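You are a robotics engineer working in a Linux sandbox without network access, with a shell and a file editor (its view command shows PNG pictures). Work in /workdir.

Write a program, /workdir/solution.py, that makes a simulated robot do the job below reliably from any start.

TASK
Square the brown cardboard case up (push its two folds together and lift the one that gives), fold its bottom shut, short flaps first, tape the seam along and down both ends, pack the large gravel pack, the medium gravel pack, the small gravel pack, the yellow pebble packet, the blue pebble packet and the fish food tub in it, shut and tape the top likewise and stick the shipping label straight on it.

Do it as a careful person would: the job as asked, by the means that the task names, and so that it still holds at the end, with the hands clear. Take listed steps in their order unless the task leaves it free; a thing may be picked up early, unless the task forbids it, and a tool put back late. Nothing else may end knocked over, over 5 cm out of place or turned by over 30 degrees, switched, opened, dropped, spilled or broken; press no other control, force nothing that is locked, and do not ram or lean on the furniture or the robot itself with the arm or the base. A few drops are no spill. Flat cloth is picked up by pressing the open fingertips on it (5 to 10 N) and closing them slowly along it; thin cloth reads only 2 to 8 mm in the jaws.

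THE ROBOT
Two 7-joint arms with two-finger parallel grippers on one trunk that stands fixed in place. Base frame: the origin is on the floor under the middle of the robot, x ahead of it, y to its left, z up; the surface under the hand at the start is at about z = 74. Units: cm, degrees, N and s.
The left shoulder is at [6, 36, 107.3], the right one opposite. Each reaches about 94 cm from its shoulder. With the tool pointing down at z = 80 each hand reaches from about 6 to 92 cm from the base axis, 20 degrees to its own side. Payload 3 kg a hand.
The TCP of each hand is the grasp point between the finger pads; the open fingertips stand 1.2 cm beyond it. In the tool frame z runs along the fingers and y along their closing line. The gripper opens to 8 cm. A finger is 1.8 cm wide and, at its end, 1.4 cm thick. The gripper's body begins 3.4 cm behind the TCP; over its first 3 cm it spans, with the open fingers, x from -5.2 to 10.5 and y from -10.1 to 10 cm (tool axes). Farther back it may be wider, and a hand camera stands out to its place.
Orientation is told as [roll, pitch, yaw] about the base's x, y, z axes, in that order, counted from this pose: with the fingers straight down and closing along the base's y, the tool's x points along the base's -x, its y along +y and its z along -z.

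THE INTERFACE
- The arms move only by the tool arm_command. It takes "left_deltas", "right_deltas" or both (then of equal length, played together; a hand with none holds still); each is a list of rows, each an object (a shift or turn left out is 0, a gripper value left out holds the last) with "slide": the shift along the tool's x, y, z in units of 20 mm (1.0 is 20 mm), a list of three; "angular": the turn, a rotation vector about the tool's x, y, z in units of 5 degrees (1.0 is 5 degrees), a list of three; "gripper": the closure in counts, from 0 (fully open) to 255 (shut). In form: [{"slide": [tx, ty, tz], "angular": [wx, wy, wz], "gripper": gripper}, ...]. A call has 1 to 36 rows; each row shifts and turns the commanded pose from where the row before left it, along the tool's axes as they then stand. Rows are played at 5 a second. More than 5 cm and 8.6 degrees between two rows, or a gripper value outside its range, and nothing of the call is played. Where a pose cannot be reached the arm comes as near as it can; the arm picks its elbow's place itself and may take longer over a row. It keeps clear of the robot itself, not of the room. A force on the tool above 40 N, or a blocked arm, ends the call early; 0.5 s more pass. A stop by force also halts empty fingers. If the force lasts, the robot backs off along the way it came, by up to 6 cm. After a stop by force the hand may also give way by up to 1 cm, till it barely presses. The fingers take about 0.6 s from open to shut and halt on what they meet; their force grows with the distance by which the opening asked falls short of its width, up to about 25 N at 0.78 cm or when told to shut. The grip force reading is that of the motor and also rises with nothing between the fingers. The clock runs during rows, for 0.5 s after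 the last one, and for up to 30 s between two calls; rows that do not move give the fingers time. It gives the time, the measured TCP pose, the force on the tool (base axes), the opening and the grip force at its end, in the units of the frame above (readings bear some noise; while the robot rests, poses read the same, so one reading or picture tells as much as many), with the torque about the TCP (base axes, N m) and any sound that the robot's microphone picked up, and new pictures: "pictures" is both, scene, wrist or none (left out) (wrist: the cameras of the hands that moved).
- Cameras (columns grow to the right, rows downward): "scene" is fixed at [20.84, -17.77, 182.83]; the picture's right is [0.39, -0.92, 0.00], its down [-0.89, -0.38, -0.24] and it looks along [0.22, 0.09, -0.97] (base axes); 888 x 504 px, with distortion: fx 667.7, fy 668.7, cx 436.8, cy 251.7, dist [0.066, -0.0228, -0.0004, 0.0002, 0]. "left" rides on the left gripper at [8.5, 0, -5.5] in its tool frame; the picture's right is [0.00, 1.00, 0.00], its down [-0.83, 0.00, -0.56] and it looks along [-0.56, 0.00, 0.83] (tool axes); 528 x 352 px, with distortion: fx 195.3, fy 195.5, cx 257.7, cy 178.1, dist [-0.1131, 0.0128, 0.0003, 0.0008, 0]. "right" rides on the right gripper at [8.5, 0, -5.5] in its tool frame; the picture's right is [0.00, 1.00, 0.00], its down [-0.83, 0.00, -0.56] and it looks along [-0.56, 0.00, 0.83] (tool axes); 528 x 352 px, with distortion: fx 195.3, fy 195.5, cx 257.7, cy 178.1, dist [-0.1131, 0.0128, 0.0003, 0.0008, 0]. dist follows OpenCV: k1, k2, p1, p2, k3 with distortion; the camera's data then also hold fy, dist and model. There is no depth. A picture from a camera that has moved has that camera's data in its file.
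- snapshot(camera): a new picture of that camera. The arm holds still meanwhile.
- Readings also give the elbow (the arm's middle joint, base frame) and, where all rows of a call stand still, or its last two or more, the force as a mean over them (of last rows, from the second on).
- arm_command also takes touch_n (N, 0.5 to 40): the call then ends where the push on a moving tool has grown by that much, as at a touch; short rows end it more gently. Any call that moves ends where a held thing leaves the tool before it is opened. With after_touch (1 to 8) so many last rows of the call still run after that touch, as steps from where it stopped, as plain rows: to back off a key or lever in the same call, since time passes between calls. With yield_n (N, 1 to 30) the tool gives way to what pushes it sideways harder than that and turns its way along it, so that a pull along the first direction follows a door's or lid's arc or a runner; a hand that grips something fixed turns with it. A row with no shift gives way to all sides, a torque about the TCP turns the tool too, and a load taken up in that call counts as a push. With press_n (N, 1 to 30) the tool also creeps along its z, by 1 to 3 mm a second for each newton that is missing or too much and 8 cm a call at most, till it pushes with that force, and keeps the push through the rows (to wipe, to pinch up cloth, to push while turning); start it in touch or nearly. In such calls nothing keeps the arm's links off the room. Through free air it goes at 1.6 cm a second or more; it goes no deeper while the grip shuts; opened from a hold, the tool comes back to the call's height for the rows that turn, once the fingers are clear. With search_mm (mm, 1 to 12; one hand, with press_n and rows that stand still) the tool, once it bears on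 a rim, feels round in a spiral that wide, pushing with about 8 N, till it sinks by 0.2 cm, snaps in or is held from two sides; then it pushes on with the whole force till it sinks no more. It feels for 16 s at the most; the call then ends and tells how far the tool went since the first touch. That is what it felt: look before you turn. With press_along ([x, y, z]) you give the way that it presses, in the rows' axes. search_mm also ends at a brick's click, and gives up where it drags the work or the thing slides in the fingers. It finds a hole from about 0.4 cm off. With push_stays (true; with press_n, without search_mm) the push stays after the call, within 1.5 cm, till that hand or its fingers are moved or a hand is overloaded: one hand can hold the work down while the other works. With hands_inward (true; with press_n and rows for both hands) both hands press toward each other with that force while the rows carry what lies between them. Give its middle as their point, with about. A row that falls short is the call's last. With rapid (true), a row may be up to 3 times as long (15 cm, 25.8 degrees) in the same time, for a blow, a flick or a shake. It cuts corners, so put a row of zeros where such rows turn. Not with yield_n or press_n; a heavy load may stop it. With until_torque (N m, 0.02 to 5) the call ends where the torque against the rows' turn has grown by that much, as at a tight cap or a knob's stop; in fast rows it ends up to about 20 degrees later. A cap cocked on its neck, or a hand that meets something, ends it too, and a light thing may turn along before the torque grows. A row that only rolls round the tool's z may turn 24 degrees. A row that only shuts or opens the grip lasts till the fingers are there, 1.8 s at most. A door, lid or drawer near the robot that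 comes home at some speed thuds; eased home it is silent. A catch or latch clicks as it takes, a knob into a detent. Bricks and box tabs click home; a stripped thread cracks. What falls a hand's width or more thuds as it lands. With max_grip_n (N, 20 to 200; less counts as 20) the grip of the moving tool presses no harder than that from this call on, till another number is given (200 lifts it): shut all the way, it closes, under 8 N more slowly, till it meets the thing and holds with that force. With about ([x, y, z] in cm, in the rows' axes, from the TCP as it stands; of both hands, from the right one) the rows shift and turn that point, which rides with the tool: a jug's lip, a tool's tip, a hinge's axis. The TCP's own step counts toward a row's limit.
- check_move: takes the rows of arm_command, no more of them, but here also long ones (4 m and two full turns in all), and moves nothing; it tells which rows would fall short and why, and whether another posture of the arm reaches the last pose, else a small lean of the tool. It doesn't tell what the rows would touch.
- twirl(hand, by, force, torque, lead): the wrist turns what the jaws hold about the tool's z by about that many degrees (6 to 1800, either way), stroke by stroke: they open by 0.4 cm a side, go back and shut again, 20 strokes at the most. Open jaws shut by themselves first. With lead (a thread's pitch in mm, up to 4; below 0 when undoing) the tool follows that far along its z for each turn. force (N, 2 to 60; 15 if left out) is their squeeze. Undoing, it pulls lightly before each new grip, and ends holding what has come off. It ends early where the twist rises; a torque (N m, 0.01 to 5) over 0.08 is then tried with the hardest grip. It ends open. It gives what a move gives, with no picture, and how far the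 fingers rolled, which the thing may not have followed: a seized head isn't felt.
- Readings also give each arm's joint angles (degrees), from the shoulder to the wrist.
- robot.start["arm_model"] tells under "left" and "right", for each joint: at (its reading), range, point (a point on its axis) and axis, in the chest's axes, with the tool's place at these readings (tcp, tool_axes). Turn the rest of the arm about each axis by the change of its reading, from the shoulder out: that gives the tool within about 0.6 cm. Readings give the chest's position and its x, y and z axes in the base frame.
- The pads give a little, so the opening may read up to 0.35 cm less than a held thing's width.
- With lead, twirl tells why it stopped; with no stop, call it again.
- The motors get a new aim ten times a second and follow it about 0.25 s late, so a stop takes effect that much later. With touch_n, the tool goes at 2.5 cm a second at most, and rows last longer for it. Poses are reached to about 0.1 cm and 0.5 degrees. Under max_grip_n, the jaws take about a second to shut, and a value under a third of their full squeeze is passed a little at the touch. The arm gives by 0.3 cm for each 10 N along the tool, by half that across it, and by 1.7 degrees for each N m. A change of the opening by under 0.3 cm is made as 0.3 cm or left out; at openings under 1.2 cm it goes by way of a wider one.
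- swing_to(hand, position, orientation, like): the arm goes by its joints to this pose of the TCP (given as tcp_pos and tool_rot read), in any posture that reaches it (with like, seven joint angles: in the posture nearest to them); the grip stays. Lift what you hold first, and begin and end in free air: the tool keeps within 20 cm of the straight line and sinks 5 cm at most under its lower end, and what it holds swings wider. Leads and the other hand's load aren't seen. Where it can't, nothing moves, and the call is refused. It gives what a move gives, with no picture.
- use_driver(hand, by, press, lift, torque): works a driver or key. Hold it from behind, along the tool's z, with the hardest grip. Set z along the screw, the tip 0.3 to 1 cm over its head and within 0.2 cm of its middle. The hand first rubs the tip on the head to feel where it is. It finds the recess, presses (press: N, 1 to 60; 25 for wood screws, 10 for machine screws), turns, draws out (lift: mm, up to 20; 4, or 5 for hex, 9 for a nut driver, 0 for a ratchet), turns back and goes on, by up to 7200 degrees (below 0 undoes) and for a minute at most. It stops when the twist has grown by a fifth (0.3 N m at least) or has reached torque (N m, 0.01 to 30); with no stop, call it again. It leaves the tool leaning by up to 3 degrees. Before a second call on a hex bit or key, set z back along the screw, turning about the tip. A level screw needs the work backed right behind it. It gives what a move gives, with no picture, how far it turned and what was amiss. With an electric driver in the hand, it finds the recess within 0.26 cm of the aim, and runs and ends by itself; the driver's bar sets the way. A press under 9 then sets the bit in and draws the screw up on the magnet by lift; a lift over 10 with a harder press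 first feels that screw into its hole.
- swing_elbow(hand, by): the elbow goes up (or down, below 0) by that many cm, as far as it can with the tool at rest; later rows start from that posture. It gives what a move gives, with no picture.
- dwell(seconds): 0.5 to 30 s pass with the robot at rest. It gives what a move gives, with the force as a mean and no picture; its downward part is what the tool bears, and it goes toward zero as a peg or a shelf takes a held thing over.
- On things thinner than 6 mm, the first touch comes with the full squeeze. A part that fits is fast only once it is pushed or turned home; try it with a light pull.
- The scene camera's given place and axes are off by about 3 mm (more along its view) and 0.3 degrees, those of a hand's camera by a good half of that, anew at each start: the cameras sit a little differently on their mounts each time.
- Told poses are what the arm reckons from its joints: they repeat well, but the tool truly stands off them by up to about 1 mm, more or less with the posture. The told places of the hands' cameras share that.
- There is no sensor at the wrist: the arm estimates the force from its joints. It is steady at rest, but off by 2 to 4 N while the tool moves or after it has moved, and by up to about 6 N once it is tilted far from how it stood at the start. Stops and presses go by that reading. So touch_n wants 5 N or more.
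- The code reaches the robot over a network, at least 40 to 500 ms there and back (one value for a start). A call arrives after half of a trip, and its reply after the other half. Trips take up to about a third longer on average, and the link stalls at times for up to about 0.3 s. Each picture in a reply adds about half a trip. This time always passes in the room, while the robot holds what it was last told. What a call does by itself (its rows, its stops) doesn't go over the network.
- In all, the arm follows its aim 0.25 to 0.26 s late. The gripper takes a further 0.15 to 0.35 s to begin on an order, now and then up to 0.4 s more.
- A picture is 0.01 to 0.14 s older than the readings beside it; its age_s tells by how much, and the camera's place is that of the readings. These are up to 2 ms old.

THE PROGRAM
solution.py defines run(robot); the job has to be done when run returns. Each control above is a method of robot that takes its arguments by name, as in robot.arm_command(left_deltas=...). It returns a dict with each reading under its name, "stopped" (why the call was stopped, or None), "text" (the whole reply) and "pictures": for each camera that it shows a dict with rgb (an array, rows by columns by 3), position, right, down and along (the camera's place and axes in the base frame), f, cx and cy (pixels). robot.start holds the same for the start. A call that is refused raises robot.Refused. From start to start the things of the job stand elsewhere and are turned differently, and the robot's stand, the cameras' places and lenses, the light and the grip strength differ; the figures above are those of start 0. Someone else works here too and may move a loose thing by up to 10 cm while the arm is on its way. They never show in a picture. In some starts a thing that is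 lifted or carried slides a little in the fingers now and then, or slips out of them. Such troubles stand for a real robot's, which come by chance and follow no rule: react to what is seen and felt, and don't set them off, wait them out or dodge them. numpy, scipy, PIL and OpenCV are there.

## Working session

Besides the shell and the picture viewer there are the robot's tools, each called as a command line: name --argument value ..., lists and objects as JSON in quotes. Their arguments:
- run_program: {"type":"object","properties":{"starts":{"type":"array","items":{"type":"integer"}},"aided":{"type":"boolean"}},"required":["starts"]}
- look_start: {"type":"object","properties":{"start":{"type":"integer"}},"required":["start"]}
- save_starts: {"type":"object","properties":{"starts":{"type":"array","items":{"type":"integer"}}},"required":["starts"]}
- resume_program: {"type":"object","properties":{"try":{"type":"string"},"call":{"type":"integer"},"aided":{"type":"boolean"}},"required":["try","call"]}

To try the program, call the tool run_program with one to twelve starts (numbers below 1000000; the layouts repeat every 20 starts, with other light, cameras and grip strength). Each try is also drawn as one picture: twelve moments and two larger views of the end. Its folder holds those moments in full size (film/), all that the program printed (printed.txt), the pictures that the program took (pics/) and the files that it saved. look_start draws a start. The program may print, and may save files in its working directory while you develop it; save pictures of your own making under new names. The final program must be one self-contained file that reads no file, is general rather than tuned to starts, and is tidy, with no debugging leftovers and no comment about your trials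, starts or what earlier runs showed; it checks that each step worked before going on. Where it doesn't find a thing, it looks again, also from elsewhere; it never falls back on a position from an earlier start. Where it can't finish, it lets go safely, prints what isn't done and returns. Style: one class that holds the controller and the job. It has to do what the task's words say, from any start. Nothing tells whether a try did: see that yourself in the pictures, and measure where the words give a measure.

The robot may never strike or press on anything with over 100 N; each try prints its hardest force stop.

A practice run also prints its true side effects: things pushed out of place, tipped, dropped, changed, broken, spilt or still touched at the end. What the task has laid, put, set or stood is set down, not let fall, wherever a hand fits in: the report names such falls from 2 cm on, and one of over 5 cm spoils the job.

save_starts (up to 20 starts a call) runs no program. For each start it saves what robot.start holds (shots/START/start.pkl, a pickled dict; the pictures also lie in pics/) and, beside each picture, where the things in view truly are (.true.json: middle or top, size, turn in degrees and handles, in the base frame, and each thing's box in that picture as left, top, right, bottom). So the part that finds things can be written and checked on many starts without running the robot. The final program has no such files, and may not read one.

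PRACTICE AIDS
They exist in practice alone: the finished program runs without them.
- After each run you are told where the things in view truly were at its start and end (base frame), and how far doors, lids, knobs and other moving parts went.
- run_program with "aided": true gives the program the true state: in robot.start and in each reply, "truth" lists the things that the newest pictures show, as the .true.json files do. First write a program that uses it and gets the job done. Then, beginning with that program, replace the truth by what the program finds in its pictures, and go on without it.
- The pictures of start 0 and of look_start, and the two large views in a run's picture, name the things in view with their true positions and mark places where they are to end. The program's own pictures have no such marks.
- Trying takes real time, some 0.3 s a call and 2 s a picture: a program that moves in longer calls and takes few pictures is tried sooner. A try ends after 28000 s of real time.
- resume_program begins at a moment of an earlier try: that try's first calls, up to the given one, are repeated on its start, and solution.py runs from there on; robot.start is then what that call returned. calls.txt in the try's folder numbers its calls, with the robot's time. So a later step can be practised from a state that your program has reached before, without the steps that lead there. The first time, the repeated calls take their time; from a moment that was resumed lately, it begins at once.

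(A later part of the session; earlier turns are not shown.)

```bash
cd /workdir; cat src/a_head.py src/ab_see.py
```

```text
"""Make up a cardboard case, pack it, tape it and label it with a two-armed robot.

Units are cm, degrees, N and s. A pose is a pair (position, rotation matrix of the tool).
A site is (x, y, yaw): a frame that lies on the table top.
"""
import functools
import itertools
import math

import cv2
import numpy as np
from scipy.optimize import minimize
from scipy.spatial.transform import Rotation

TABLE = 74.0
DOWN = np.diag([-1.0, 1.0, -1.0])   # the tool with its fingers straight down
SIDES = (('left', 1), ('right', -1))
OPEN, SHUT = 0, 255
TIP = 1.2                           # the fingertips' distance beyond the TCP
HALF_LENGTH, HALF_WIDTH, HEIGHT = 12.3, 8.3, 10.3   # the made-up case, outside
TRAY_FLOOR = 0.4
LABEL = (9.6, 6.4)
FEEDER_TOP = 7.5


class Trouble(Exception):
    """A step of the job did not work."""


def vec(*a):
    return np.array(a, float)


def unit(v):
    return np.asarray(v, float) / np.linalg.norm(v)


def sin(a):
    return math.sin(math.radians(a))


def cos(a):
    return math.cos(math.radians(a))


def tan(a):
    return math.tan(math.radians(a))


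def rx(a):
    return np.array([[1, 0, 0], [0, cos(a), -sin(a)], [0, sin(a), cos(a)]])


def ry(a):
    return np.array([[cos(a), 0, sin(a)], [0, 1, 0], [-sin(a), 0, cos(a)]])


def rz(a):
    return np.array([[cos(a), -sin(a), 0], [sin(a), cos(a), 0], [0, 0, 1]])


def ramp(t, a, b):
    return min(1.0, max(0.0, (t - a) / (b - a)))


def wrap(a, period=360):
    return (a + period / 2) % period - period / 2


def angle_between(a, b):
    return math.degrees(Rotation.from_matrix(a.T @ b).magnitude())


def world(site, p):
    """A point given in a site's frame, in the base frame."""
    return vec(site[0], site[1], TABLE) + rz(site[2]) @ np.asarray(p, float)


def local(site, p):
    return rz(-site[2]) @ (np.asarray(p, float) - vec(site[0], site[1], TABLE))


def tool_at(site, p, rot, point=(0, 0, 0)):
    """The pose that puts a point of the tool at p, with p and rot given in a site's frame."""
    return world(site, np.asarray(p, float) - rot @ np.asarray(point, float)), rz(site[2]) @ rot


def closure(opening):
    return round(255 * (1 - min(opening, 8.0) / 8))


def moved(pose, *shift):
    return pose[0] + vec(*shift), pose[1]

# ---- shapes: lists of convex parts, each given by its corners ----

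def block(xs, ys, zs):
    return np.array(list(itertools.product(xs, ys, zs)), float)


def drum(x, y, radius, zs):
    return np.array([(x + radius * cos(a), y + radius * sin(a), z) for a in range(0, 360, 20) for z in zs])


def placed(site, parts):
    turn, origin = rz(site[2]).T, vec(site[0], site[1], TABLE)
    return [part @ turn + origin for part in parts]


def case_shape(turns, bottom=(0, 0), top=(0, 0), shear=0.0):
    """The case after so many quarter turns about its length (0: upright, 2: bottom up).
    bottom and top are the angles of the short and the long flaps, 90 when shut."""
    x, y, z = HALF_WIDTH - 0.1, HALF_LENGTH - 0.1, 5.0
    parts = [block((-x, x), (-y, y), (-z,))] if bottom[1] > 80 else []
    for s in (1, -1):
        parts += [block((s * x,), (-y, y), (-z, z)), block((-x, x), (s * y,), (-z, z))]
        for end, (short, long) in ((1, top), (-1, bottom)):
            parts.append(np.array([(u, s * (y - r * sin(short)), end * (z - 0.3 + r * cos(short)))
                                   for u in (0.2 - x, x - 0.2) for r in (0, 8)]))
            parts.append(np.array([(s * (x - r * sin(long)), v, end * (z + r * cos(long)))
                                   for v in (0.2 - y, y - 0.2) for r in (0, 8)]))
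    lean = np.array([[1, 0, 0], [0, 1, sin(shear)], [0, 0, cos(shear)]])
    return [(part @ ry(90 * turns).T + vec(0, 0, MIDDLE[turns])) @ lean.T for part in parts]


def pillow(size):
    """A pack with rounded edges that lies on the tray."""
    ball = np.array([p / np.linalg.norm(p) for p in block(*[(-1, 0, 1)] * 3) if p.any()])
    core = block(*[(1 - side / 2, side / 2 - 1) for side in size]) + vec(0, 0, TRAY_FLOOR + size[2] / 2)
    return [(core[:, None] + ball).reshape(-1, 3)]


MIDDLE = (5.15, 8.3, 13.0, 8.3)     # the height of the case's middle after 0 to 3 quarter turns
FLAT = [block((-13, 13), (-40.35, -0.15), (0.1, 0.6))]     # from the middle of its left fold
GUN = [block((-15.3, -1), (-2.85, -0.55), (1.5, 4.3)), drum(3.8, 0.85, 5.35, (0.5, 5.3))]
FEEDER = [block((-2.4, 9.4), (-6, 6), (0, FEEDER_TOP - 0.1))]   # from the middle of the label on it


def label_shape(z):
    return [block((-LABEL[0] / 2, LABEL[0] / 2), (-LABEL[1] / 2, LABEL[1] / 2), (z,))]


def feeder_at(site):
    return placed(site, FEEDER), placed(site, label_shape(FEEDER_TOP))


# ---- vision ----
# A view is a picture without its distortion. Its tone holds, per pixel, how much redder, bluer and
# brighter than the table it is (as logarithms). Evidence is a map from -1 (not the thing) to 1 (the thing).

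def make_view(picture, pose, opening):
    lens = np.array([[picture['f'], 0, picture['cx']], [0, picture['fy'], picture['cy']], [0, 0, 1]])
    plain, size = np.array([[200, 0, 360], [0, 200, 225], [0, 0, 1.0]]), (720, 450)
    maps = cv2.initUndistortRectifyMap(lens, np.array(picture['dist']), None, plain, size, cv2.CV_32FC1)
    rgb = np.log(cv2.remap(cv2.GaussianBlur(picture['rgb'].astype(np.float32), (0, 0), 0.6), *maps, cv2.INTER_LINEAR) + 3)
    view = {'eye': vec(*picture['position']), 'lens': plain @ np.array([picture[k] for k in ('right', 'down', 'along')]),
            'tone': np.dstack([rgb[..., 0] - rgb[..., 1], rgb[..., 2] - rgb[..., 1], rgb[..., 1]]),
            'seen': cv2.remap(np.ones(picture['rgb'].shape[:2], np.float32), *maps, cv2.INTER_LINEAR) > 0.99}
    hand = [block((-2.2, 2.2), (-11, 11), (-3.5, -5))]
    for s in (1, -1):
        inner = s * (opening / 2 - 0.2)
        hand.append(np.vstack([block((-1.0, 1.1), (inner, inner + s * 1.8), (-1.2, 1.3)),
                               block((-1.0, 1.1), (inner + s * 0.6, inner + s * 3.2), (-3.4,))]))
    view['seen'] &= outline(view, [part @ pose[1].T + pose[0] for part in hand]) == 0
    return view


def pixels(view, points):
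    p = (np.asarray(points, float) - view['eye']) @ view['lens'].T
    return p[..., :2] / np.maximum(p[..., 2:], 0.5)


def at_height(view, pixel, z):
    ray = np.linalg.solve(view['lens'], vec(*pixel, 1))
    return view['eye'] + ray * (TABLE + z - view['eye'][2]) / min(ray[2], -1e-3)


def outline(view, parts, holes=()):
    """The mask of the pixels that the parts cover."""
    mask = np.zeros(view['seen'].shape, np.uint8)
    for value, group in ((1, parts), (0, holes)):
        for points in group:
            cv2.fillConvexPoly(mask, cv2.convexHull(np.int32(np.round(16 * pixels(view, points)))), value, shift=4)
    return mask


def sample(view, image, points):
    """The image's values at points in the room; nan where they are not seen."""
    uv = np.float32(pixels(view, points))
    values = cv2.remap(image, uv[..., 0], uv[..., 1], cv2.INTER_LINEAR)
    values[cv2.remap(np.uint8(view['seen']), uv[..., 0], uv[..., 1], cv2.INTER_NEAREST) == 0] = np.nan
    return values


def table_tone(view):
    """The table is the least warm of the large bright areas on the bench."""
    tones = view['tone'][view['seen'] & (outline(view, placed((0, 0, 0), [block((42, 68), (-66, 36), (0,))])) > 0)]
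    tones = tones[tones[:, 2] > np.percentile(tones[:, 2], 30)]
    warmth = tones[:, 0] - tones[:, 1]
    return np.median(tones[abs(warmth - np.percentile(warmth, 25)) < 0.1], axis=0)


def table_edge(views):
    """The x at which the tone changes most, all along the bench."""
    xs = np.arange(18, 55, 0.25)
    points = np.array([[(x, y, TABLE) for x in xs] for y in range(-70, 36)])
    tone = np.vstack([sample(view, view['tone'], points) for view in views])
    step = sum(tone[:, 8 - k:len(xs) - k] - tone[:, k:len(xs) - 8 + k] for k in range(4)) * (4, 4, 1)
    strength = [np.linalg.norm(np.median(s[np.isfinite(s[:, 0])], axis=0)) if np.isfinite(s[:, 0]).sum() > 60 else 0
                for s in step.transpose(1, 0, 2)]
    return xs[4 + int(np.argmax(strength))]


def tape_lengths(views, site, top):
    """How much of the seam is bare, and how far the tape runs down the left and the right end."""
    def taped(views, line):
        across = np.array([-5, -4, -1.4, -0.8, 0.8, 1.4, 4, 5])[:, None, None] * vec(1, 0, 0)
        points = placed(site, [line + across])[0]
        tone = np.ma.masked_invalid([sample(view, view['tone'], points) for view in views])
        redder, _, brighter = (tone[:, 2:6].mean(axis=1) - tone[:, [0, 1, 6, 7]].mean(axis=1)).mean(axis=0).filled(1).T
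        return (redder > 0.025) & (redder + 0.5 * np.maximum(brighter, 0) > 0.055)

    bare = 0.5 * np.sum(~taped(views, np.array([(0, y, top) for y in np.arange(-11.5, 11.6, 0.5)])))
    depths = np.arange(1, 7, 0.25)
    legs = [taped([view], np.array([(0, s * HALF_LENGTH, top - d) for d in depths])) for view, s in zip(views, (1, -1))]
    return bare, [1 + 0.25 * leg.sum() for leg in legs]


def gun_sag(view, pose):
    """How far the nose of the held tape gun hangs under its line. The gun pivots on its handle's end,
    so the lower rim of its roll moves along an arc. None if the roll is not seen on that arc."""
    dips = np.arange(-8, 24, 0.2)
    arc = np.array([ry(dip) @ vec(13.5, 6.3, -3.8) + vec(-10.3, 0, 1.4) for dip in dips])
    tone = sample(view, view['tone'], (arc @ (pose[1] @ DOWN @ ry(21)).T + pose[0])[None])[0]
    roll = tone[:, 0] - tone[:, 1] > 0.45
    ends = np.flatnonzero(roll[:-1] & ~roll[1:])
    return 27.6 * sin(dips[ends[0]]) if len(ends) else None


def above(values, level, softness):
    return np.clip((values - level) / softness, -1, 1)


def card(tone):
    return np.minimum(above(tone[..., 0] - tone[..., 1], 0.22, 0.15), above(-tone[..., 1], 0.05, 0.05))


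def dark(tone):
    return above(-tone[..., 2], 0.7, 0.3)


def black(tone):
    return np.minimum(above(-tone[..., 2], 0.6, 0.3), above(-abs(cv2.GaussianBlur(tone[..., 0], (0, 0), 1.5)), -0.2, 0.05))


def white(tone):
    return above(tone[..., 1] - tone[..., 0], -0.2, 0.1)


def vivid(tone):
    return np.maximum(above(tone[..., 0] - tone[..., 1], 0.62, 0.15), above(tone[..., 1] - tone[..., 0], 0.45, 0.3))


def yellow(tone):
    tone = cv2.GaussianBlur(tone, (0, 0), 1.2)
    return np.minimum(above(-tone[..., 1], 0.06, 0.05), above(-tone[..., 0], -0.35, 0.05))


def blue(tone):
    return above(cv2.GaussianBlur(tone[..., 1], (0, 0), 1.0), 0.17, 0.08)


def red(tone):
    return np.minimum(above(tone[..., 0], 0.45, 0.2), above(-tone[..., 1], -0.08, 0.05))


def weigh(views, colour):
    return [(view, np.float32(colour(view['tone']) * view['seen'])) for view in views]


def support(evidence, shape):
    """How much evidence the shape covers. A shape is a list of parts, or parts and holes."""
    parts, holes = shape if isinstance(shape, tuple) else (shape, ())
    total = 0.0
    for view, weights in evidence:
        mask = outline(view, parts, holes)
        total += cv2.mean(weights, mask)[0] * cv2.countNonZero(mask)
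    return total


def match(evidence, shape, band=4):
    """From 0 to 1: how well the shape's outline follows an edge of the evidence."""
    parts, holes = shape if isinstance(shape, tuple) else (shape, ())
    inner, outer, brush = [], [], np.ones((2 * band + 1,) * 2, np.uint8)
    for view, weights in evidence:
        mask = outline(view, parts, holes)
        inner.append(weights[(mask > cv2.erode(mask, brush)) & view['seen']])
        outer.append(weights[(mask < cv2.dilate(mask, brush)) & view['seen']])
    inner, outer = np.concatenate(inner), np.concatenate(outer)
    return (inner.mean() - outer.mean()) / 2 if min(len(inner), len(outer)) > 50 else 0.0


def fit(evidence, shape, guess, steps, spans=()):
    """The parameters near the guess for which shape(parameters) covers the evidence best, and how
    well it then matches. With spans, a grid of so many steps to each side is searched first."""
    guess, steps = np.array(guess, float), np.array(steps, float)

    def cost(offset):
        return -support(evidence, shape(guess + steps * offset))

    spans = list(spans) + [0] * (len(steps) - len(spans))
    best = np.array(min(itertools.product(*[range(-n, n + 1) for n in spans]), key=cost), float)
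    for size in (1.0, 0.2):
        simplex = np.vstack([best, best + size * np.eye(len(best))])
        best = minimize(cost, best, method='Nelder-Mead',
                        options={'initial_simplex': simplex, 'xatol': 0.02, 'fatol': 1e9, 'maxfev': 300}).x
    found = guess + steps * best
    return found, match(evidence, shape(found))


def blobs(view, weights, least):
    """The convex hulls of the evidence's patches of at least so many square cm: mask, site and size."""
    mask, per_cm = np.uint8(weights > 0), 200 / (view['eye'][2] - TABLE)
    for operation, size in ((cv2.MORPH_OPEN, 0.45), (cv2.MORPH_CLOSE, 0.6)):
        brush = cv2.getStructuringElement(cv2.MORPH_ELLIPSE, (2 * int(size * per_cm / 2 + 0.2) + 1,) * 2)
        mask = cv2.morphologyEx(mask, operation, brush)
    for contour in cv2.findContours(mask, cv2.RETR_EXTERNAL, cv2.CHAIN_APPROX_SIMPLE)[0]:
        hull = cv2.convexHull(contour)
        if len(hull) < 5:
            continue
        (x, y), sides, yaw = cv2.minAreaRect(np.float32([at_height(view, p, 2.5)[:2] for p in hull[:, 0]]))
        if sides[0] * sides[1] >= least:
            yield (cv2.fillConvexPoly(np.zeros_like(mask), hull, 1),
                   (x, y, yaw if sides[0] > sides[1] else yaw + 90), sorted(sides, reverse=True))


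# name: size, colour, the hand's pitch and roll in the case, and the place of the TCP there
GOODS = {
    'large gravel pack': ((10.8, 5.4, 3.9), black, 10, -28, (-0.9, -6.0, 4.9)),
    'medium gravel pack': ((9.2, 5.0, 3.3), black, 24, 31, (0.5, 5.8, 4.8)),
    'small gravel pack': ((7.0, 4.4, 2.8), black, 24, 0, (0.8, 0.0, 3.0)),
    'yellow pebble packet': ((7.6, 4.7, 2.6), yellow, 8, -20, (-0.8, -6.5, 7.6)),
    'blue pebble packet': ((7.6, 4.7, 2.6), blue, 10, 21, (-0.8, 6.2, 7.1)),
    'fish food tub': ((4.8, 4.8, 3.8), red, 15, 0, (0.5, 0.0, 6.3)),
}


def goods_shape(name):
    size = GOODS[name][0]
    return [drum(0, 0, size[0] / 2, (TRAY_FLOOR, TRAY_FLOOR + size[2]))] if size[0] == size[1] else pillow(size)
```

```bash
cd /workdir; cat src/b_ctrl.py src/c_look.py src/d_square.py
```

```text
class Packer:
    HOME = {'left': (vec(34, 20, 116), DOWN), 'right': (vec(34, -48, 116), DOWN)}
    ALOFT = 116
    EASY = [0, -15, 0, 135, 0, 60, 0]   # a posture far from all joint limits

    def __init__(self, robot):
        self.robot = robot
        self.reply = robot.start
        self.aim = {}
        self.adopt('left', 'right')
        self.table = {}                     # the table's tone in each hand's camera
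        self.edge = None                    # the x of the table's near edge
        self.site = self.gun = self.label = None    # where the case, the tape gun and the label were last seen
        self.bench = self.gun_place = None          # where the case is worked on, and where the gun belongs
        self.case = {'turns': 1, 'bottom': (0, 0), 'top': (0, 0)}
        self.rips = 0                       # how often tape was heard coming off its roll
        self.goods = {}                     # the sites of the goods that are still to be packed

    # ---- controller ----

    def pose(self, hand):
        turn = Rotation.from_euler('xyz', self.reply[hand + '_tool_rot'], degrees=True).as_matrix()
        return vec(*self.reply[hand + '_tcp_pos']), turn @ DOWN

    def force(self, hand):
        return vec(*self.reply[hand + '_contact_force'])

    def width(self, hand):
        return self.reply[hand + '_width']

    def squeeze(self):
        """How hard the hands push toward each other."""
        return np.linalg.norm(self.force('left')[:2] - self.force('right')[:2]) / 2

    def adopt(self, *hands):
        """Take the measured pose as the commanded one, as the robot does after a stop."""
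        for hand in hands:
            self.aim[hand] = self.pose(hand)

    def rows(self, ways, step, turn, grips):
        """Cut the hands' ways into equal numbers of rows."""
        rows = {hand: [] for hand in ways}
        for poses in zip(*ways.values()):
            legs = dict(zip(ways, poses))
            n = max(max(1, math.ceil(np.linalg.norm(p - self.aim[hand][0]) / step),
                        math.ceil(angle_between(self.aim[hand][1], rot) / turn))
                    for hand, (p, rot) in legs.items())
            for hand, (p, rot) in legs.items():
                p0, now = self.aim[hand]
                spin = Rotation.from_matrix(now.T @ rot).as_rotvec() / n
                for _ in range(n):
                    row = {'slide': (now.T @ (p - p0) / n / 2).tolist(),
                           'angular': (np.degrees(spin) / 5).tolist()}
                    if grips.get(hand) is not None:
                        row['gripper'] = int(grips[hand])
                    rows[hand].append(row)
                    now = now @ Rotation.from_rotvec(spin).as_matrix()
                self.aim[hand] = (np.array(p, float), now)
        return rows

    def move(self, ways, step=4.0, turn=8.0, grips=None, **options):
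        """Lead the hands through lists of poses. Tells whether a touch ended the move."""
        rows = self.rows(ways, step, turn, grips or {})
        count = len(next(iter(rows.values())))
        for i in range(0, count, 36):
            self.reply = self.robot.arm_command(
                **{hand + '_deltas': r[i:i + 36] for hand, r in rows.items()}, **options)
            self.rips += sum(line.count('rip') for line in self.reply['text'].split('\n') if line.startswith('heard'))
            why = self.reply['stopped']
            if why:
                if 'touch_n' in options and 'as was asked' in why:
                    self.adopt(*ways)
                    return True
                self.adopt('left', 'right')
                raise Trouble(why.split(';')[0])
        for hand in ways:
            (p, rot), (p1, rot1) = self.pose(hand), self.aim[hand]
            if 'press_n' in options or 'yield_n' in options:
                self.adopt(hand)
            elif np.linalg.norm(p - p1) > 1 + 0.05 * np.linalg.norm(self.force(hand)) or angle_between(rot, rot1) > 6:
                self.adopt(hand)
                raise Trouble('the %s hand fell short of its aim' % hand)
        return False

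    def go(self, hand, *poses, grip=None, **options):
        return self.move({hand: list(poses)}, grips={hand: grip}, **options)

    def both(self, *pairs, grip=None, **options):
        """Lead both hands through pairs of poses (left, right)."""
        return self.move({'left': [p[0] for p in pairs], 'right': [p[1] for p in pairs]},
                         grips={'left': grip, 'right': grip}, **options)

    def shift(self, hand, *by, **options):
        return self.go(hand, moved(self.aim[hand], *by), **options)

    def grip(self, hand, closure, **options):
        self.reply = self.robot.arm_command(**{hand + '_deltas': [{'gripper': int(closure)}] * 3}, **options)
        return self.width(hand)

    def swing(self, hand, pose, like=None):
        """Take up a posture high above the work, then come straight down to the pose."""
        if self.aim[hand][0][2] < self.ALOFT - 1:
            self.shift(hand, 0, 0, self.ALOFT - self.aim[hand][0][2])
        angles = Rotation.from_matrix(pose[1] @ DOWN.T).as_euler('xyz', degrees=True)
        try:
            self.reply = self.robot.swing_to(hand=hand, position=[pose[0][0], pose[0][1], max(pose[0][2], self.ALOFT)],
                                             orientation=angles.tolist(), like=[float(q) for q in like or self.EASY])
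        except self.robot.Refused as refusal:
            raise Trouble('the %s arm could not swing: %s' % (hand, refusal)) from refusal
        self.adopt(hand)
        if self.reply['stopped']:
            raise Trouble(self.reply['stopped'].split(';')[0])
        self.go(hand, pose)

    def home(self, *hands):
        for hand in hands or self.HOME:
            self.swing(hand, self.HOME[hand])

    def wait(self, seconds):
        self.reply = self.robot.dwell(seconds=seconds)


    def back_out(self, *hands):
        """Open the hands and lift them clear."""
        for hand in hands:
            self.grip(hand, OPEN)
            self.shift(hand, 0, 0, max(2.0, min(14.0, self.ALOFT - self.aim[hand][0][2])), step=2)
            self.adopt(hand)

    @staticmethod
    def retry(step, tries, recover):
        """Do a step; where it fails, recover and do it again."""
        for attempt in range(tries):
            try:
                if attempt:
                    recover()
                return step()
            except Trouble as trouble:
                if attempt == tries - 1:
                    raise
                print('Trying again, as %s.' % trouble)

    # ---- looking ----

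    def picture(self, hand):
        return self.robot.snapshot(camera=hand)['pictures'][hand]

    def look(self, *hands):
        views = []
        for hand in hands:
            view = make_view(self.picture(hand), self.pose(hand), self.width(hand))
            if hand not in self.table:
                self.table[hand] = table_tone(view)
            view['tone'] -= self.table[hand]
            views.append(view)
        return views

    def hover(self, hand, x, y, height):
        """Hold an open hand where its camera has the point (x, y) well in view."""
        self.swing(hand, (vec(x - 2, y, TABLE + height), DOWN))
        if self.width(hand) < 7.5:
            self.grip(hand, OPEN)

    def survey(self):
        """Find the table's edge and the rough places of all things, from high above."""
        for ahead in (0, 12):
            for hand, (p, _) in self.HOME.items():
                self.hover(hand, p[0] + 2 + ahead, p[1], p[2] - TABLE + ahead / 2)
            views = self.look('left', 'right')
            self.edge = self.edge or table_edge(views)
            self.site, case = fit(weigh(views, card), lambda p: placed(p, FLAT), (52, 0, 0), (5, 5, 12), (4, 4, 2))
            self.gun, gun = fit(weigh(views[1:], vivid), lambda p: placed(p, GUN), (55, -60, 10), (3, 3, 15), (7, 6, 2))
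            self.label, label = fit(weigh(views[1:], dark), feeder_at, (70, -50, 0), (3, 3, 10), (6, 5))
            self.goods.update(self.spot_goods(views[0], GOODS, placed(self.site, FLAT), self.site[1] - 5))
            if min(case, gun, label) > 0.3 and len(self.goods) == len(GOODS):
                return
        if min(case, gun, label) <= 0.3 or not self.goods:
            raise Trouble('not all things of the job were found')

    def spot_goods(self, view, names, case, left_of=-70):
        """The sites of those of the named goods that lie free in the view."""
        free = outline(view, case + placed(self.gun, GUN) + placed(self.label, FEEDER))
        free = view['seen'] & (cv2.dilate(free, np.ones((7, 7), np.uint8)) == 0)
        best = {}
        for colour in {GOODS[name][1] for name in names}:
            for mask, guess, sides in blobs(view, colour(view['tone']) * free, 10):
                if not (self.edge < guess[0] < self.edge + 38 and left_of < guess[1] < 48 and sides[0] < 16):
                    continue
                evidence, fits = [(view, np.float32((2.0 * mask - 1) * view['seen']))], []
                for name in GOODS:
                    if GOODS[name][1] is colour:
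                        shape = goods_shape(name)
                        site = fit(evidence, lambda p: placed(p, shape), guess, (1, 1, 12))[0]
                        model = outline(view, placed(site, shape)) * view['seen']
                        fits.append(((model & mask).sum() / (model | mask).sum(), name, site))
                share, name, site = max(fits, key=lambda f: f[0])
                if name in names and share > best.get(name, (0.62,))[0]:
                    best[name] = share, site
        return {name: site for name, (_, site) in best.items()}

    def find(self, what, hands, colour, shape, guess, stand, least=0.45):
        """Fit a shape in new pictures, from elsewhere if need be. stand(site, extra) brings the cameras
        over a site. Returns the site and the views, once the thing lies where the cameras expected it."""
        extra = 0
        for _ in range(5):
            stand(guess, extra)
            views = self.look(*hands)
            evidence = weigh(views, colour)
            site, quality = fit(evidence, shape, guess, (1.5, 1.5, 4))
            if quality < least + 0.1:
                wider = fit(evidence, shape, guess, (3, 3, 15), (8, 8, 6) if extra else (4, 4, 2))
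                site, quality = max((site, quality), wider, key=lambda f: f[1])
            if quality < least:
                extra += 5
            elif np.linalg.norm(site[:2] - guess[:2]) < 4:
                return site, views
            else:
                guess, extra = site, 0
        raise Trouble('the %s was not seen as it should be' % what)

    def beside(self, x, y, height, extra=0):
        """Hold both cameras above the ends of something that high."""
        for hand, s in SIDES:
            self.hover(hand, x - extra / 2, y + 25 * s, min(height + 22, 44) + extra)

    def find_flat(self):
        def stand(site, extra):
            self.beside(*world(site, (0, -20, 0))[:2], 8, extra)

        self.site, _ = self.find('flat case', ('left', 'right'), card, lambda p: placed(p, FLAT), self.site, stand)

    def find_case(self, **state):
        """Find the case, which should now be in this state."""
        self.case.update(state)
        parts = case_shape(**self.case)

        def stand(site, extra):
            self.beside(site[0], site[1], max(part[:, 2].max() for part in parts), extra)

        self.site, views = self.find('case', ('left', 'right'), card, lambda p: placed(p, parts), vec(*self.site), stand, 0.38)
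        return views

    def find_gun(self):
        def stand(site, extra):
            self.hover('right', site[0] - 3 - extra / 2, site[1], 28 + extra)

        self.gun, _ = self.find('tape gun', ('right',), vivid, lambda p: placed(p, GUN), self.gun, stand)

    def find_label(self):
        def stand(site, extra):
            self.hover('right', site[0] - 3 - extra / 2, site[1], 26 + extra)

        self.label, _ = self.find('label', ('right',), dark, feeder_at, self.label, stand, 0.3)
    # ---- squaring the case ----

    def drag_flat(self, fold, by):
        """Slide the flat case to its right with the left fingertips."""
        def tips(y, z):
            return tool_at(fold, (0, y, z + TIP), rz(-90) @ DOWN)

        self.go('left', tips(-12, 12), tips(-12, 2.2), grip=OPEN)
        if not self.go('left', tips(-12, -0.3), touch_n=6, step=0.3):
            raise Trouble('the flat case was not felt')
        z = local(fold, self.aim['left'][0])[2] - TIP - 0.25
        self.go('left', tips(-12, z), tips(-12 - by, z), step=0.6)
        self.go('left', tips(-12 - by, z + 1), tips(-12 - by, 12), step=2)

    def square_up(self, fold, goal, hold=16):
        """Push the folds together and lift the right one, while the hands slide the case from
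        fold to goal (both are sites of the left fold's middle). Then bend the walls past square,
        so that they spring back to square."""
        def vee(site, y, z, lean=8.0):
            return tool_at(site, (0, y, z), rx(lean) @ DOWN, (0, -4, TIP))

        def stop(site, y, z=0.2, lean=0.0):
            return tool_at(site, (0, y, z), rx(-lean) @ rz(-90) @ DOWN, (-0.9, 0, TIP))

        def pinch(left, right, z):
            return stop(fold, left), vee(fold, right, z)

        self.both((stop(fold, 0.7, 12), vee(fold, -41.2, 12)), (stop(fold, 0.7, 5), vee(fold, -41.2, 5)), grip=OPEN)
        if self.both(pinch(0.7, -41.2, 0.32), step=0.5, touch_n=12):
            raise Trouble('the fingers did not get down beside the folds')
        if not self.go('right', vee(fold, -36.5, 0.32), touch_n=8, step=0.3):
            raise Trouble('the folds of the case were not felt')
        left = 0.1
        right = local(fold, self.aim['right'][0] + self.aim['right'][1] @ vec(0, -4, TIP))[1] + 0.4
        self.both(pinch(left, right, 0.32), pinch(left, right, 3), step=0.4)
        for _ in range(12):
            if self.squeeze() > 25:
                break
            left, right = left - 0.2, right + 0.1
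            self.both(pinch(left, right, 3), step=0.1)
        preload = right - (left - 24 - 16 * cos(11))

        def site(t):
            rise = min(1.0, (cos(11) - cos(t)) / (cos(11) - cos(70)))
            early = ramp(t, 14, 42)
            x, y = world(fold, (0, left, 0))[:2]
            return x + (goal[0] - x) * early, y + (goal[1] - y) * rise, fold[2] + (goal[2] - fold[2]) * early

        def at_foot(where, t):
            lean = 22 * ramp(t, 42, 70)
            return stop(where, 0, 0.2 + 0.25 * ramp(t, 25, 45) + 1.8 * sin(lean), lean)

        def on_wall(t, off=0.0):
            z = 3 + 0.7 * ramp(t, 45, 90)
            return stop(goal, off - (z - 0.5) / tan(t), z + off, 39 * ramp(t, 45, 90))

        def lifter(t, press=0.0, where=goal):
            lean = 8 + 7 * ramp(t, 15, 40)
            depth = 0.55 + (8 * sin(lean) - 0.8) * ramp(t, 10, 40)
            y = -24 - 16 * cos(t) + preload * (1 - ramp(t, 11, 34)) - 0.15 * ramp(t, 60, 80)
            y += depth * (tan(lean) * ramp(t, 11, 20) if t < 90 - lean else cos(t) / sin(t))
            return vee(where, y, 0.3 + 16 * sin(t) - depth - press, lean)

        for angles in ((14, 17, 20), (23, 26, 29, 32, 35, 38, 42), (46, 50, 55, 60), (65, 70)):
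            self.both(*[(at_foot(site(t), t), lifter(t, 0, site(t))) for t in angles], step=0.5, turn=2)
        self.wait(2)
        # Let the walls back down and set the left fingers higher, where they can follow the wall.
        self.both(*[(at_foot(goal, t), lifter(t)) for t in (65, 60, 55, 50, 45, 40)], step=0.7, turn=3)
        self.go('left', stop(goal, 0.8, 1.5), stop(goal, 0.5, 4), on_wall(40, 0.7), on_wall(40), step=0.7)
        for angles in ((45, 50, 55, 60), (65, 70, 75), (80, 85, 89)):
            self.both(*[(on_wall(t), lifter(t)) for t in angles], step=0.5, turn=2)
        # The right hand now presses the case to the table, so that the left one can leave.
        self.go('right', lifter(90, 0.7), step=0.2)
        self.go('left', moved(on_wall(89), 0, 0.6, 0), step=0.15)
        self.go('left', moved(on_wall(89), 0, 3, 0.5), stop(goal, 7, 9, 39), stop(goal, 16, 24), step=2)
        for angles in ((95, 100), (105, 110, 115, 120), (125, 129, 133)):
            self.go('right', *[lifter(t, 0.8 - 0.75 * ramp(t, 92, 112)) for t in angles], step=0.7)
        self.wait(hold)
        self.go('right', *[lifter(t, -0.4) for t in (125, 120, 115, 110, 105, 100, 95, 90, 85)], step=0.7)
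        self.go('right', moved(self.aim['right'], 0, -1, 1.5), moved(self.aim['right'], 0, -3, 8), step=1.5)

    # ---- turning the case over ----

    def roll(self, start, low, goal, high, spot, slant=55, tilt=45):
        """Pinch the case between both hands by its end walls and give it a quarter turn about
        its length, top away from the robot. low and high are the heights of the walls' middle
        before and after, and spot is where the fingers bear, (x, z) from that middle."""
        def hands(site, height, turned, gap):
            middle = vec(0, 0, height) + ry(turned) @ vec(spot[0], 0, spot[1])
            return [tool_at(site, middle + vec(0, s * (HALF_LENGTH + gap), 0),
                            ry(turned - tilt) @ rx(-s * slant) @ DOWN, (0, -1.3 * s, TIP)) for _, s in SIDES]

        self.both(hands(start, low + 14, 0, 5), hands(start, low + 2, 0, 2.5), hands(start, low, 0, 1.2), grip=SHUT)
        if not self.both(hands(start, low, 0, -1.5), touch_n=6, step=0.2):
            raise Trouble('the ends of the case were not felt')
        (left, _), (right, _) = hands(start, low, 0, 0)
        gap = (np.linalg.norm(self.aim['left'][0] - self.aim['right'][0]) - np.linalg.norm(left - right)) / 2 - 0.6
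        self.both(hands(start, low, 0, gap), step=0.2)
        aloft = 16.8
        self.both(hands(start, low + 2, 0, gap), hands(start, aloft, 0, gap), hands(goal, aloft, 0, gap), step=1.5, turn=4)
        self.both(*[hands(goal, aloft, a, gap) for a in range(6, 91, 6)])
        self.both(hands(goal, high + 0.7, 90, gap), step=1.5)
        self.both(hands(goal, high - 0.2, 90, gap), step=0.3)
        self.both(hands(goal, high, 90, 0.7), step=0.3)
        self.both(hands(goal, high + 2, 90, 2), hands(goal, high + 16, 90, 6), step=3)
```

```bash
cd /workdir; cat src/f_flaps.py src/g_tape.py
```

```text
    # ---- folding the flaps ----

    def fold_short_flaps(self, site, top, most=155, hold=20):
        """Bend both short flaps far into the case, so that they spring back to about level."""
        def hands(angle, reach, away=0.0):
            return [tool_at(site, (0, s * (12 - reach * sin(angle) + 0.15 * cos(angle) + away),
                                   top - 0.45 + reach * cos(angle) + 0.15 * sin(angle)),
                            rx(-s * 15) @ DOWN, (0, -s * (5.4 - 1.4 * ramp(angle, 80, 100)), TIP))
                    for _, s in SIDES]

        self.both(hands(0, 14, 3), hands(0, 5.5, 2.5), grip=OPEN)
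        for angles in (range(0, 61, 10), (70, 80, 90), (100, 110, 120, 130), (138, (138 + most) / 2, most)):
            self.both(*[hands(a, 5.5 - 2 * ramp(a, 20, 90)) for a in angles], step=0.7)
        self.wait(hold)
        self.both(*[hands(a, 3.5) for a in (130, 110, 90, 70)], step=0.7)
        self.both([moved(self.aim[hand], 0, 3 * s, 12) for hand, s in SIDES], step=2)

    def reach_across(self, poses):
        """Get ready for the left hand at the near flap and the right at the far one, elbow out of the way."""
        self.go('left', moved(poses[0], 0, 22, 4), grip=OPEN)
        self.swing('right', moved(poses[1], 0, -12, 0), [-62, 60, 100, 98, -53, 102, -140])

    def fold_long_flaps(self, site, top, hold=8):
        """Lay both long flaps down, the near one with the left hand and the far one with the right."""
        def hands(angle, reach, away=0.0):
            lean = 10 + 25 * ramp(angle, 0, 60)
            return [tool_at(site, (-s * (8.15 - reach * sin(angle) + 0.15 * cos(angle) + away), 4 * s,
                                   top - 0.15 + reach * cos(angle) + 0.15 * sin(angle)),
                            ry(-s * lean) @ rz(90 - 90 * s) @ DOWN, (1.8 * ramp(angle, 50, 60) - 0.9, 0, TIP))
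                    for _, s in SIDES]

        self.reach_across(hands(0, 16, 3))
        self.both(hands(0, 16, 3), hands(0, 6, 2), grip=OPEN)
        for angles in ((0, 10, 20), (30, 40, 50, 60), (70, 80, 85, 90, 93)):
            self.both(*[hands(a, 6 - 1.5 * ramp(a, 20, 90)) for a in angles], step=0.7)
        self.wait(hold)
        self.both(*[hands(a, 4.5) for a in (75, 60, 45, 30)], step=0.7)
        self.both([moved(self.aim[hand], -2.5 * s, 0, 8) for hand, s in SIDES], step=2)


    def flare_flaps(self, site, top, most=100, hold=6):
        """Bend all four top flaps outward, so that a hand can work in the case."""
        def short(angle, reach, back=0.0):
            return [tool_at(site, (0, s * (11.85 + reach * sin(angle) - back),
                                   top - 0.45 + reach * cos(angle) + 0.15 * sin(angle)),
                            rx(-s * 10) @ DOWN, (0, -s * 4, TIP)) for _, s in SIDES]

        def long(angle, reach, back=0.0):
            return [tool_at(site, (-s * (8 + reach * sin(angle) - back), 4 * s,
                                   top - 0.15 + reach * cos(angle) + 0.15 * sin(angle)),
                            ry(-s * (20 - 20 * ramp(angle, 20, 70))) @ rz(90 - 90 * s) @ DOWN, (0.9, 0, TIP))
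                    for _, s in SIDES]

        for hands in (short, long):
            if hands is long:
                self.reach_across(hands(0, 14, 1.5))
            self.both(hands(0, 14, 1.5), hands(0, 6, 1.5), grip=OPEN, step=2)
            for angles in ((0, 15, 30), (45, 60, 75), (90, most)):
                self.both(*[hands(a, 6 - 1.5 * ramp(a, 20, 90)) for a in angles], step=0.7)
            self.wait(hold)
            self.both(*[hands(a, 4.5) for a in (85, 70, 55, 40)], step=0.7)
            self.both([moved(self.aim[hand], 0, 0, 10) for hand, _ in SIDES], step=2)

    def shut_top(self, site, top):
        """Shut the top of the full case. The short flaps cannot be creased flat over the goods, so
        one hand or the other always holds them down. It ends with the left hand on both long flaps."""
        def arc(hinge, level, angle, reach):
            """Where a fingertip bears on a flap from outside: distance from the middle, and height."""
            if angle < 0:
                return hinge + 0.15 - 8 * sin(angle), level + 8 * cos(angle) - 2
            reach = 6 + (reach - 6) * ramp(angle, 20, 90)
            return hinge - reach * sin(angle) + 0.15 * cos(angle), level + reach * cos(angle) + 0.15 * sin(angle)

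        def right_short(angle):
            y, z = arc(12, top - 0.45, angle, 3.5)
            return tool_at(site, (6.3, -y, z), rx(20) @ rz(180) @ DOWN, (0, 1.4 * ramp(angle, 80, 100) - 5.4, TIP))

        def left_short(angle):
            y, z = arc(12, top - 0.45, angle, 8)
            return tool_at(site, (-5.5, y, z), DOWN, (0, 4, TIP))

        def far(angle):
            x, z = arc(8.15, top - 0.15, angle, 4.5)
            return tool_at(site, (x, -7.5, z), ry(10 + 25 * ramp(angle, 0, 60)) @ rz(180) @ DOWN,
                           (1.8 * ramp(angle, 50, 60) - 0.9, 0, TIP))

        def near(angle):
            x, z = arc(8.15, top - 0.15, angle, 4.15)
            return tool_at(site, (-x, 8, z), rx(-20) @ rz(-90) @ DOWN, (0.9, -4, TIP))

        def sweep(hand, pose, outward, last):
            start = pose(-66)
            wide = start[0] + rz(site[2]) @ vec(*outward, 0), start[1]
            self.go(hand, moved(wide, 0, 0, 10), wide, step=2)
            for angles in ((-66, -55, -45, -30, -15), (0, 15, 30, 45, 60), (70, 80, 85, last)):
                self.go(hand, *[pose(a) for a in angles], step=0.7)

        self.swing('right', moved(right_short(-66), 0, 0, 20), [-62, 60, 100, 98, -53, 102, -140])
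        self.grip('right', OPEN)
        sweep('right', right_short, (0, -1), 100)
        self.go('left', moved(left_short(-66), 0, 0, 20), grip=OPEN)
        sweep('left', left_short, (0, 1), 90)
        self.shift('left', 0, 0, -1.5, step=0.5)
        self.go('right', moved(right_short(90), 0, -1, 2), moved(right_short(90), 0, -10, 14), step=2)
        self.go('right', moved(far(-66), 0, -12, 12), grip=SHUT)
        self.shift('left', 0, 0, 0.9, step=0.5)
        sweep('right', far, (1, 0), 91)
        self.go('left', moved(left_short(90), 0, 0, 5), moved(left_short(90), -8, 16, 14), step=2)
        self.swing('left', moved(near(-66), 0, 6, 12), [-45, 15, 0, 100, 0, 60, 45])
        sweep('left', near, (-1, 0), 90)
        self.shift('left', 0, 0, -0.5, step=0.2)
        self.go('right', moved(far(90), 1, 0, 3), moved(far(90), 3, -14, 14), step=2)

    # ---- taping ----

    @staticmethod
    def on_handle(gun, back=0.0, up=0.0):
        """The grasp of the lying tape gun, slanted so that the handle's end bears on the hand."""
        return tool_at(gun, (-3.2, -1.7, 2.9 + up), ry(-21) @ DOWN, (0, 0, back))

    def take_gun(self):
        gun = self.gun
        self.swing('right', self.on_handle(gun, 12, 14), [-35, 0, 0, 125, 0, 55, -45])
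        self.go('right', self.on_handle(gun, 12), self.on_handle(gun, 4), grip=OPEN)
        if self.go('right', self.on_handle(gun), step=0.5, touch_n=12):
            raise Trouble('the fingers met the tape gun too early')
        self.grip('right', SHUT)
        if not self.holds_gun():
            raise Trouble('the tape gun is not in the fingers')
        self.go('right', self.on_handle(gun, up=3), step=0.7)
        self.go('right', self.on_handle(gun, up=24), step=2)

    def check_gun(self):
        sag = gun_sag(self.look('right')[0], self.pose('right'))
        if sag is None or abs(sag) > 1.3:
            raise Trouble('the tape gun does not sit right in the fingers')

    def return_gun(self):
        place = self.gun_place
        self.go('right', self.on_handle(place, up=24), self.on_handle(place, up=10), step=2, turn=5)
        sag = gun_sag(self.look('right')[0], self.pose('right'))
        self.go('right', self.on_handle(place, up=2 + (8 if sag is None else max(sag, 0))), step=1)
        self.go('right', self.on_handle(place, up=-0.3), step=0.4, touch_n=8)
        self.grip('right', closure(4))
        self.go('right', self.on_handle(place, 6), step=1.5, grip=OPEN)
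        self.go('right', self.on_handle(place, 12, 14))
        self.gun = place

    def on_seam(self, z):
        """The left hand with one finger over each long flap."""
        return tool_at(self.site, (0, 8, z), rx(-20) @ rz(-90) @ DOWN, (0.9, 0, TIP))

    def over_seam(self, top):
        self.swing('left', self.on_seam(top + 14), [-45, 15, 0, 100, 0, 60, 45])

    def hold_seam(self, top):
        self.over_seam(top)
        self.go('left', self.on_seam(top + 7), grip=OPEN)
        self.go('left', self.on_seam(top + 0.1), step=0.7)
        self.go('left', self.on_seam(top - 0.5), step=0.2)

    def roller(self, top, y, z, slope):
        """The right hand with the gun's roller at y along the seam and z over it, the handle at this slope."""
        gun = np.column_stack([(0, cos(slope), -sin(slope)), (0, sin(slope), cos(slope)), (1, 0, 0)])
        return tool_at(self.site, vec(0, y, top + z + 0.25) + gun @ vec(-17.3, 3.35, 0), gun @ ry(-21) @ DOWN)

    def bear_on(self, pose, first, last, step):
        """Go on from pose(first) in small steps until the tape is heard to take. Returns where that was,
        or first if it never did."""
        before = self.rips
        for value in np.arange(first, last, step):
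            self.go('right', pose(value), step=0.4, turn=2)
            if self.rips > before:
                return value
        return first

    def tack(self, top):
        """Join the long flaps with a short piece of tape, so that the left hand can let go of them."""
        roller = functools.partial(self.roller, top)
        self.go('right', roller(-16, 6, 55), step=3, turn=6)
        self.check_gun()
        self.go('right', roller(-2, 6, 55), roller(-2, 2.5, 55), step=2)
        before = self.rips
        z = self.bear_on(lambda z: roller(-2, z, 55), 1.1, -0.3, -0.2)
        self.bear_on(lambda z: roller(-6, z, 55), z - 0.15, -0.5, -0.2)
        self.go('right', roller(-6, 11, 55), step=1)
        self.go('right', roller(-14, 7, 55), step=2)
        if self.rips < before + 2:
            raise Trouble('the tape did not take')
        self.shift('left', 0, 0, 8, step=2)

    def run_tape(self, top):
        """Run a strip up the left end, along the seam and down the right end, while the left hand steadies the case."""
        roller, end = functools.partial(self.roller, top), HALF_LENGTH

        def on_edge(z):
            return tool_at(self.site, (-6.3, 8, top + z), rz(-30) @ ry(-55) @ DOWN, (0.9, 0, TIP))

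        def corner(angle, radius, slope):
            return roller(end - 0.3 + radius * cos(angle), radius * sin(angle) - 0.3, slope)

        self.go('right', roller(-14, 7, 55), step=3, turn=6)
        self.check_gun()
        self.go('left', on_edge(8), on_edge(1), step=2, grip=SHUT)
        self.go('left', on_edge(-0.9), step=0.2)
        self.go('right', roller(10, 6, 70), roller(15, 2, 82), roller(15, -5, 83), step=2, turn=5)
        y = self.bear_on(lambda y: roller(y, -5, 83), end, end - 1, -0.4)
        y = self.bear_on(lambda y: roller(y, -3, 79), y, end - 1, -0.4)
        self.go('right', roller(y, -1, 68), step=0.4, turn=2)
        self.go('right', corner(0, 0.7, 62), corner(30, 1, 58), corner(60, 1, 55), corner(90, 0.9, 55), step=0.3, turn=3)
        z = 0.7
        for y in (7, 3, -1, -5, -9):
            z = self.bear_on(lambda z: roller(y, z, 50), z, -0.3, -0.2)
        self.go('right', roller(-12, z, 50), step=1)
        self.go('right', roller(-end - 1, 1, 40), roller(-end - 2, 0, 25), roller(-end - 2, -1, 12), step=0.7, turn=5)
        y = -end - 1.3
        for z in (-1.2, -3.2, -5):
            y = self.bear_on(lambda y: roller(y, z, 12), y, 0.6 - end, 0.15)
        self.go('right', roller(-end - 3, -5, 20), roller(-17, 3, 45), roller(-17, 8, 55), step=1)
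        self.go('left', on_edge(10), step=2)

    def holds_gun(self):
        return 1.7 < self.width('right') < 2.7

    def use_gun(self, top, works):
        """Do the works with the tape gun and lay it back. If it shifts in the fingers or leaves them, take it anew."""
        def use():
            self.take_gun()
            while works:
                works[0](top)
                works.pop(0)
            self.return_gun()

        def recover():
            self.shift('left', 0, 0, 1, step=0.3)
            self.adopt('left')
            if self.tack in works:
                self.go('left', self.on_seam(top - 0.5), step=0.2)
            else:
                self.shift('left', 0, 0, 8, step=2)
            self.let_go_right()
            self.find_gun()

        self.find_gun()
        self.gun_place = self.gun
        self.retry(use, 7, recover)

    def let_go_right(self):
        if self.holds_gun():
            self.shift('right', 0, 0, max(0.0, self.ALOFT - self.aim['right'][0][2]), step=1.5)
            self.return_gun()
        else:
            self.back_out('right')

    def seal(self, top, shut, **state):
        """Tape the end that is up. shut() closes its flaps and leaves the left hand on them."""
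        bare = 2 * HALF_LENGTH
        for _ in range(3):
            if bare > HALF_LENGTH:
                shut()
                self.use_gun(top, [self.tack, self.run_tape])
            else:
                self.over_seam(top)
                self.use_gun(top, [self.run_tape])
            bare, legs = tape_lengths(self.find_case(**state), self.site, top)
            print('Tape: %.1f cm of the seam are bare, and it runs %.1f and %.1f cm down the ends.' % (bare, *legs))
            if bare <= 1.5 and min(legs) >= 5:
                return
        raise Trouble('the tape does not cover the seam and both ends')
```

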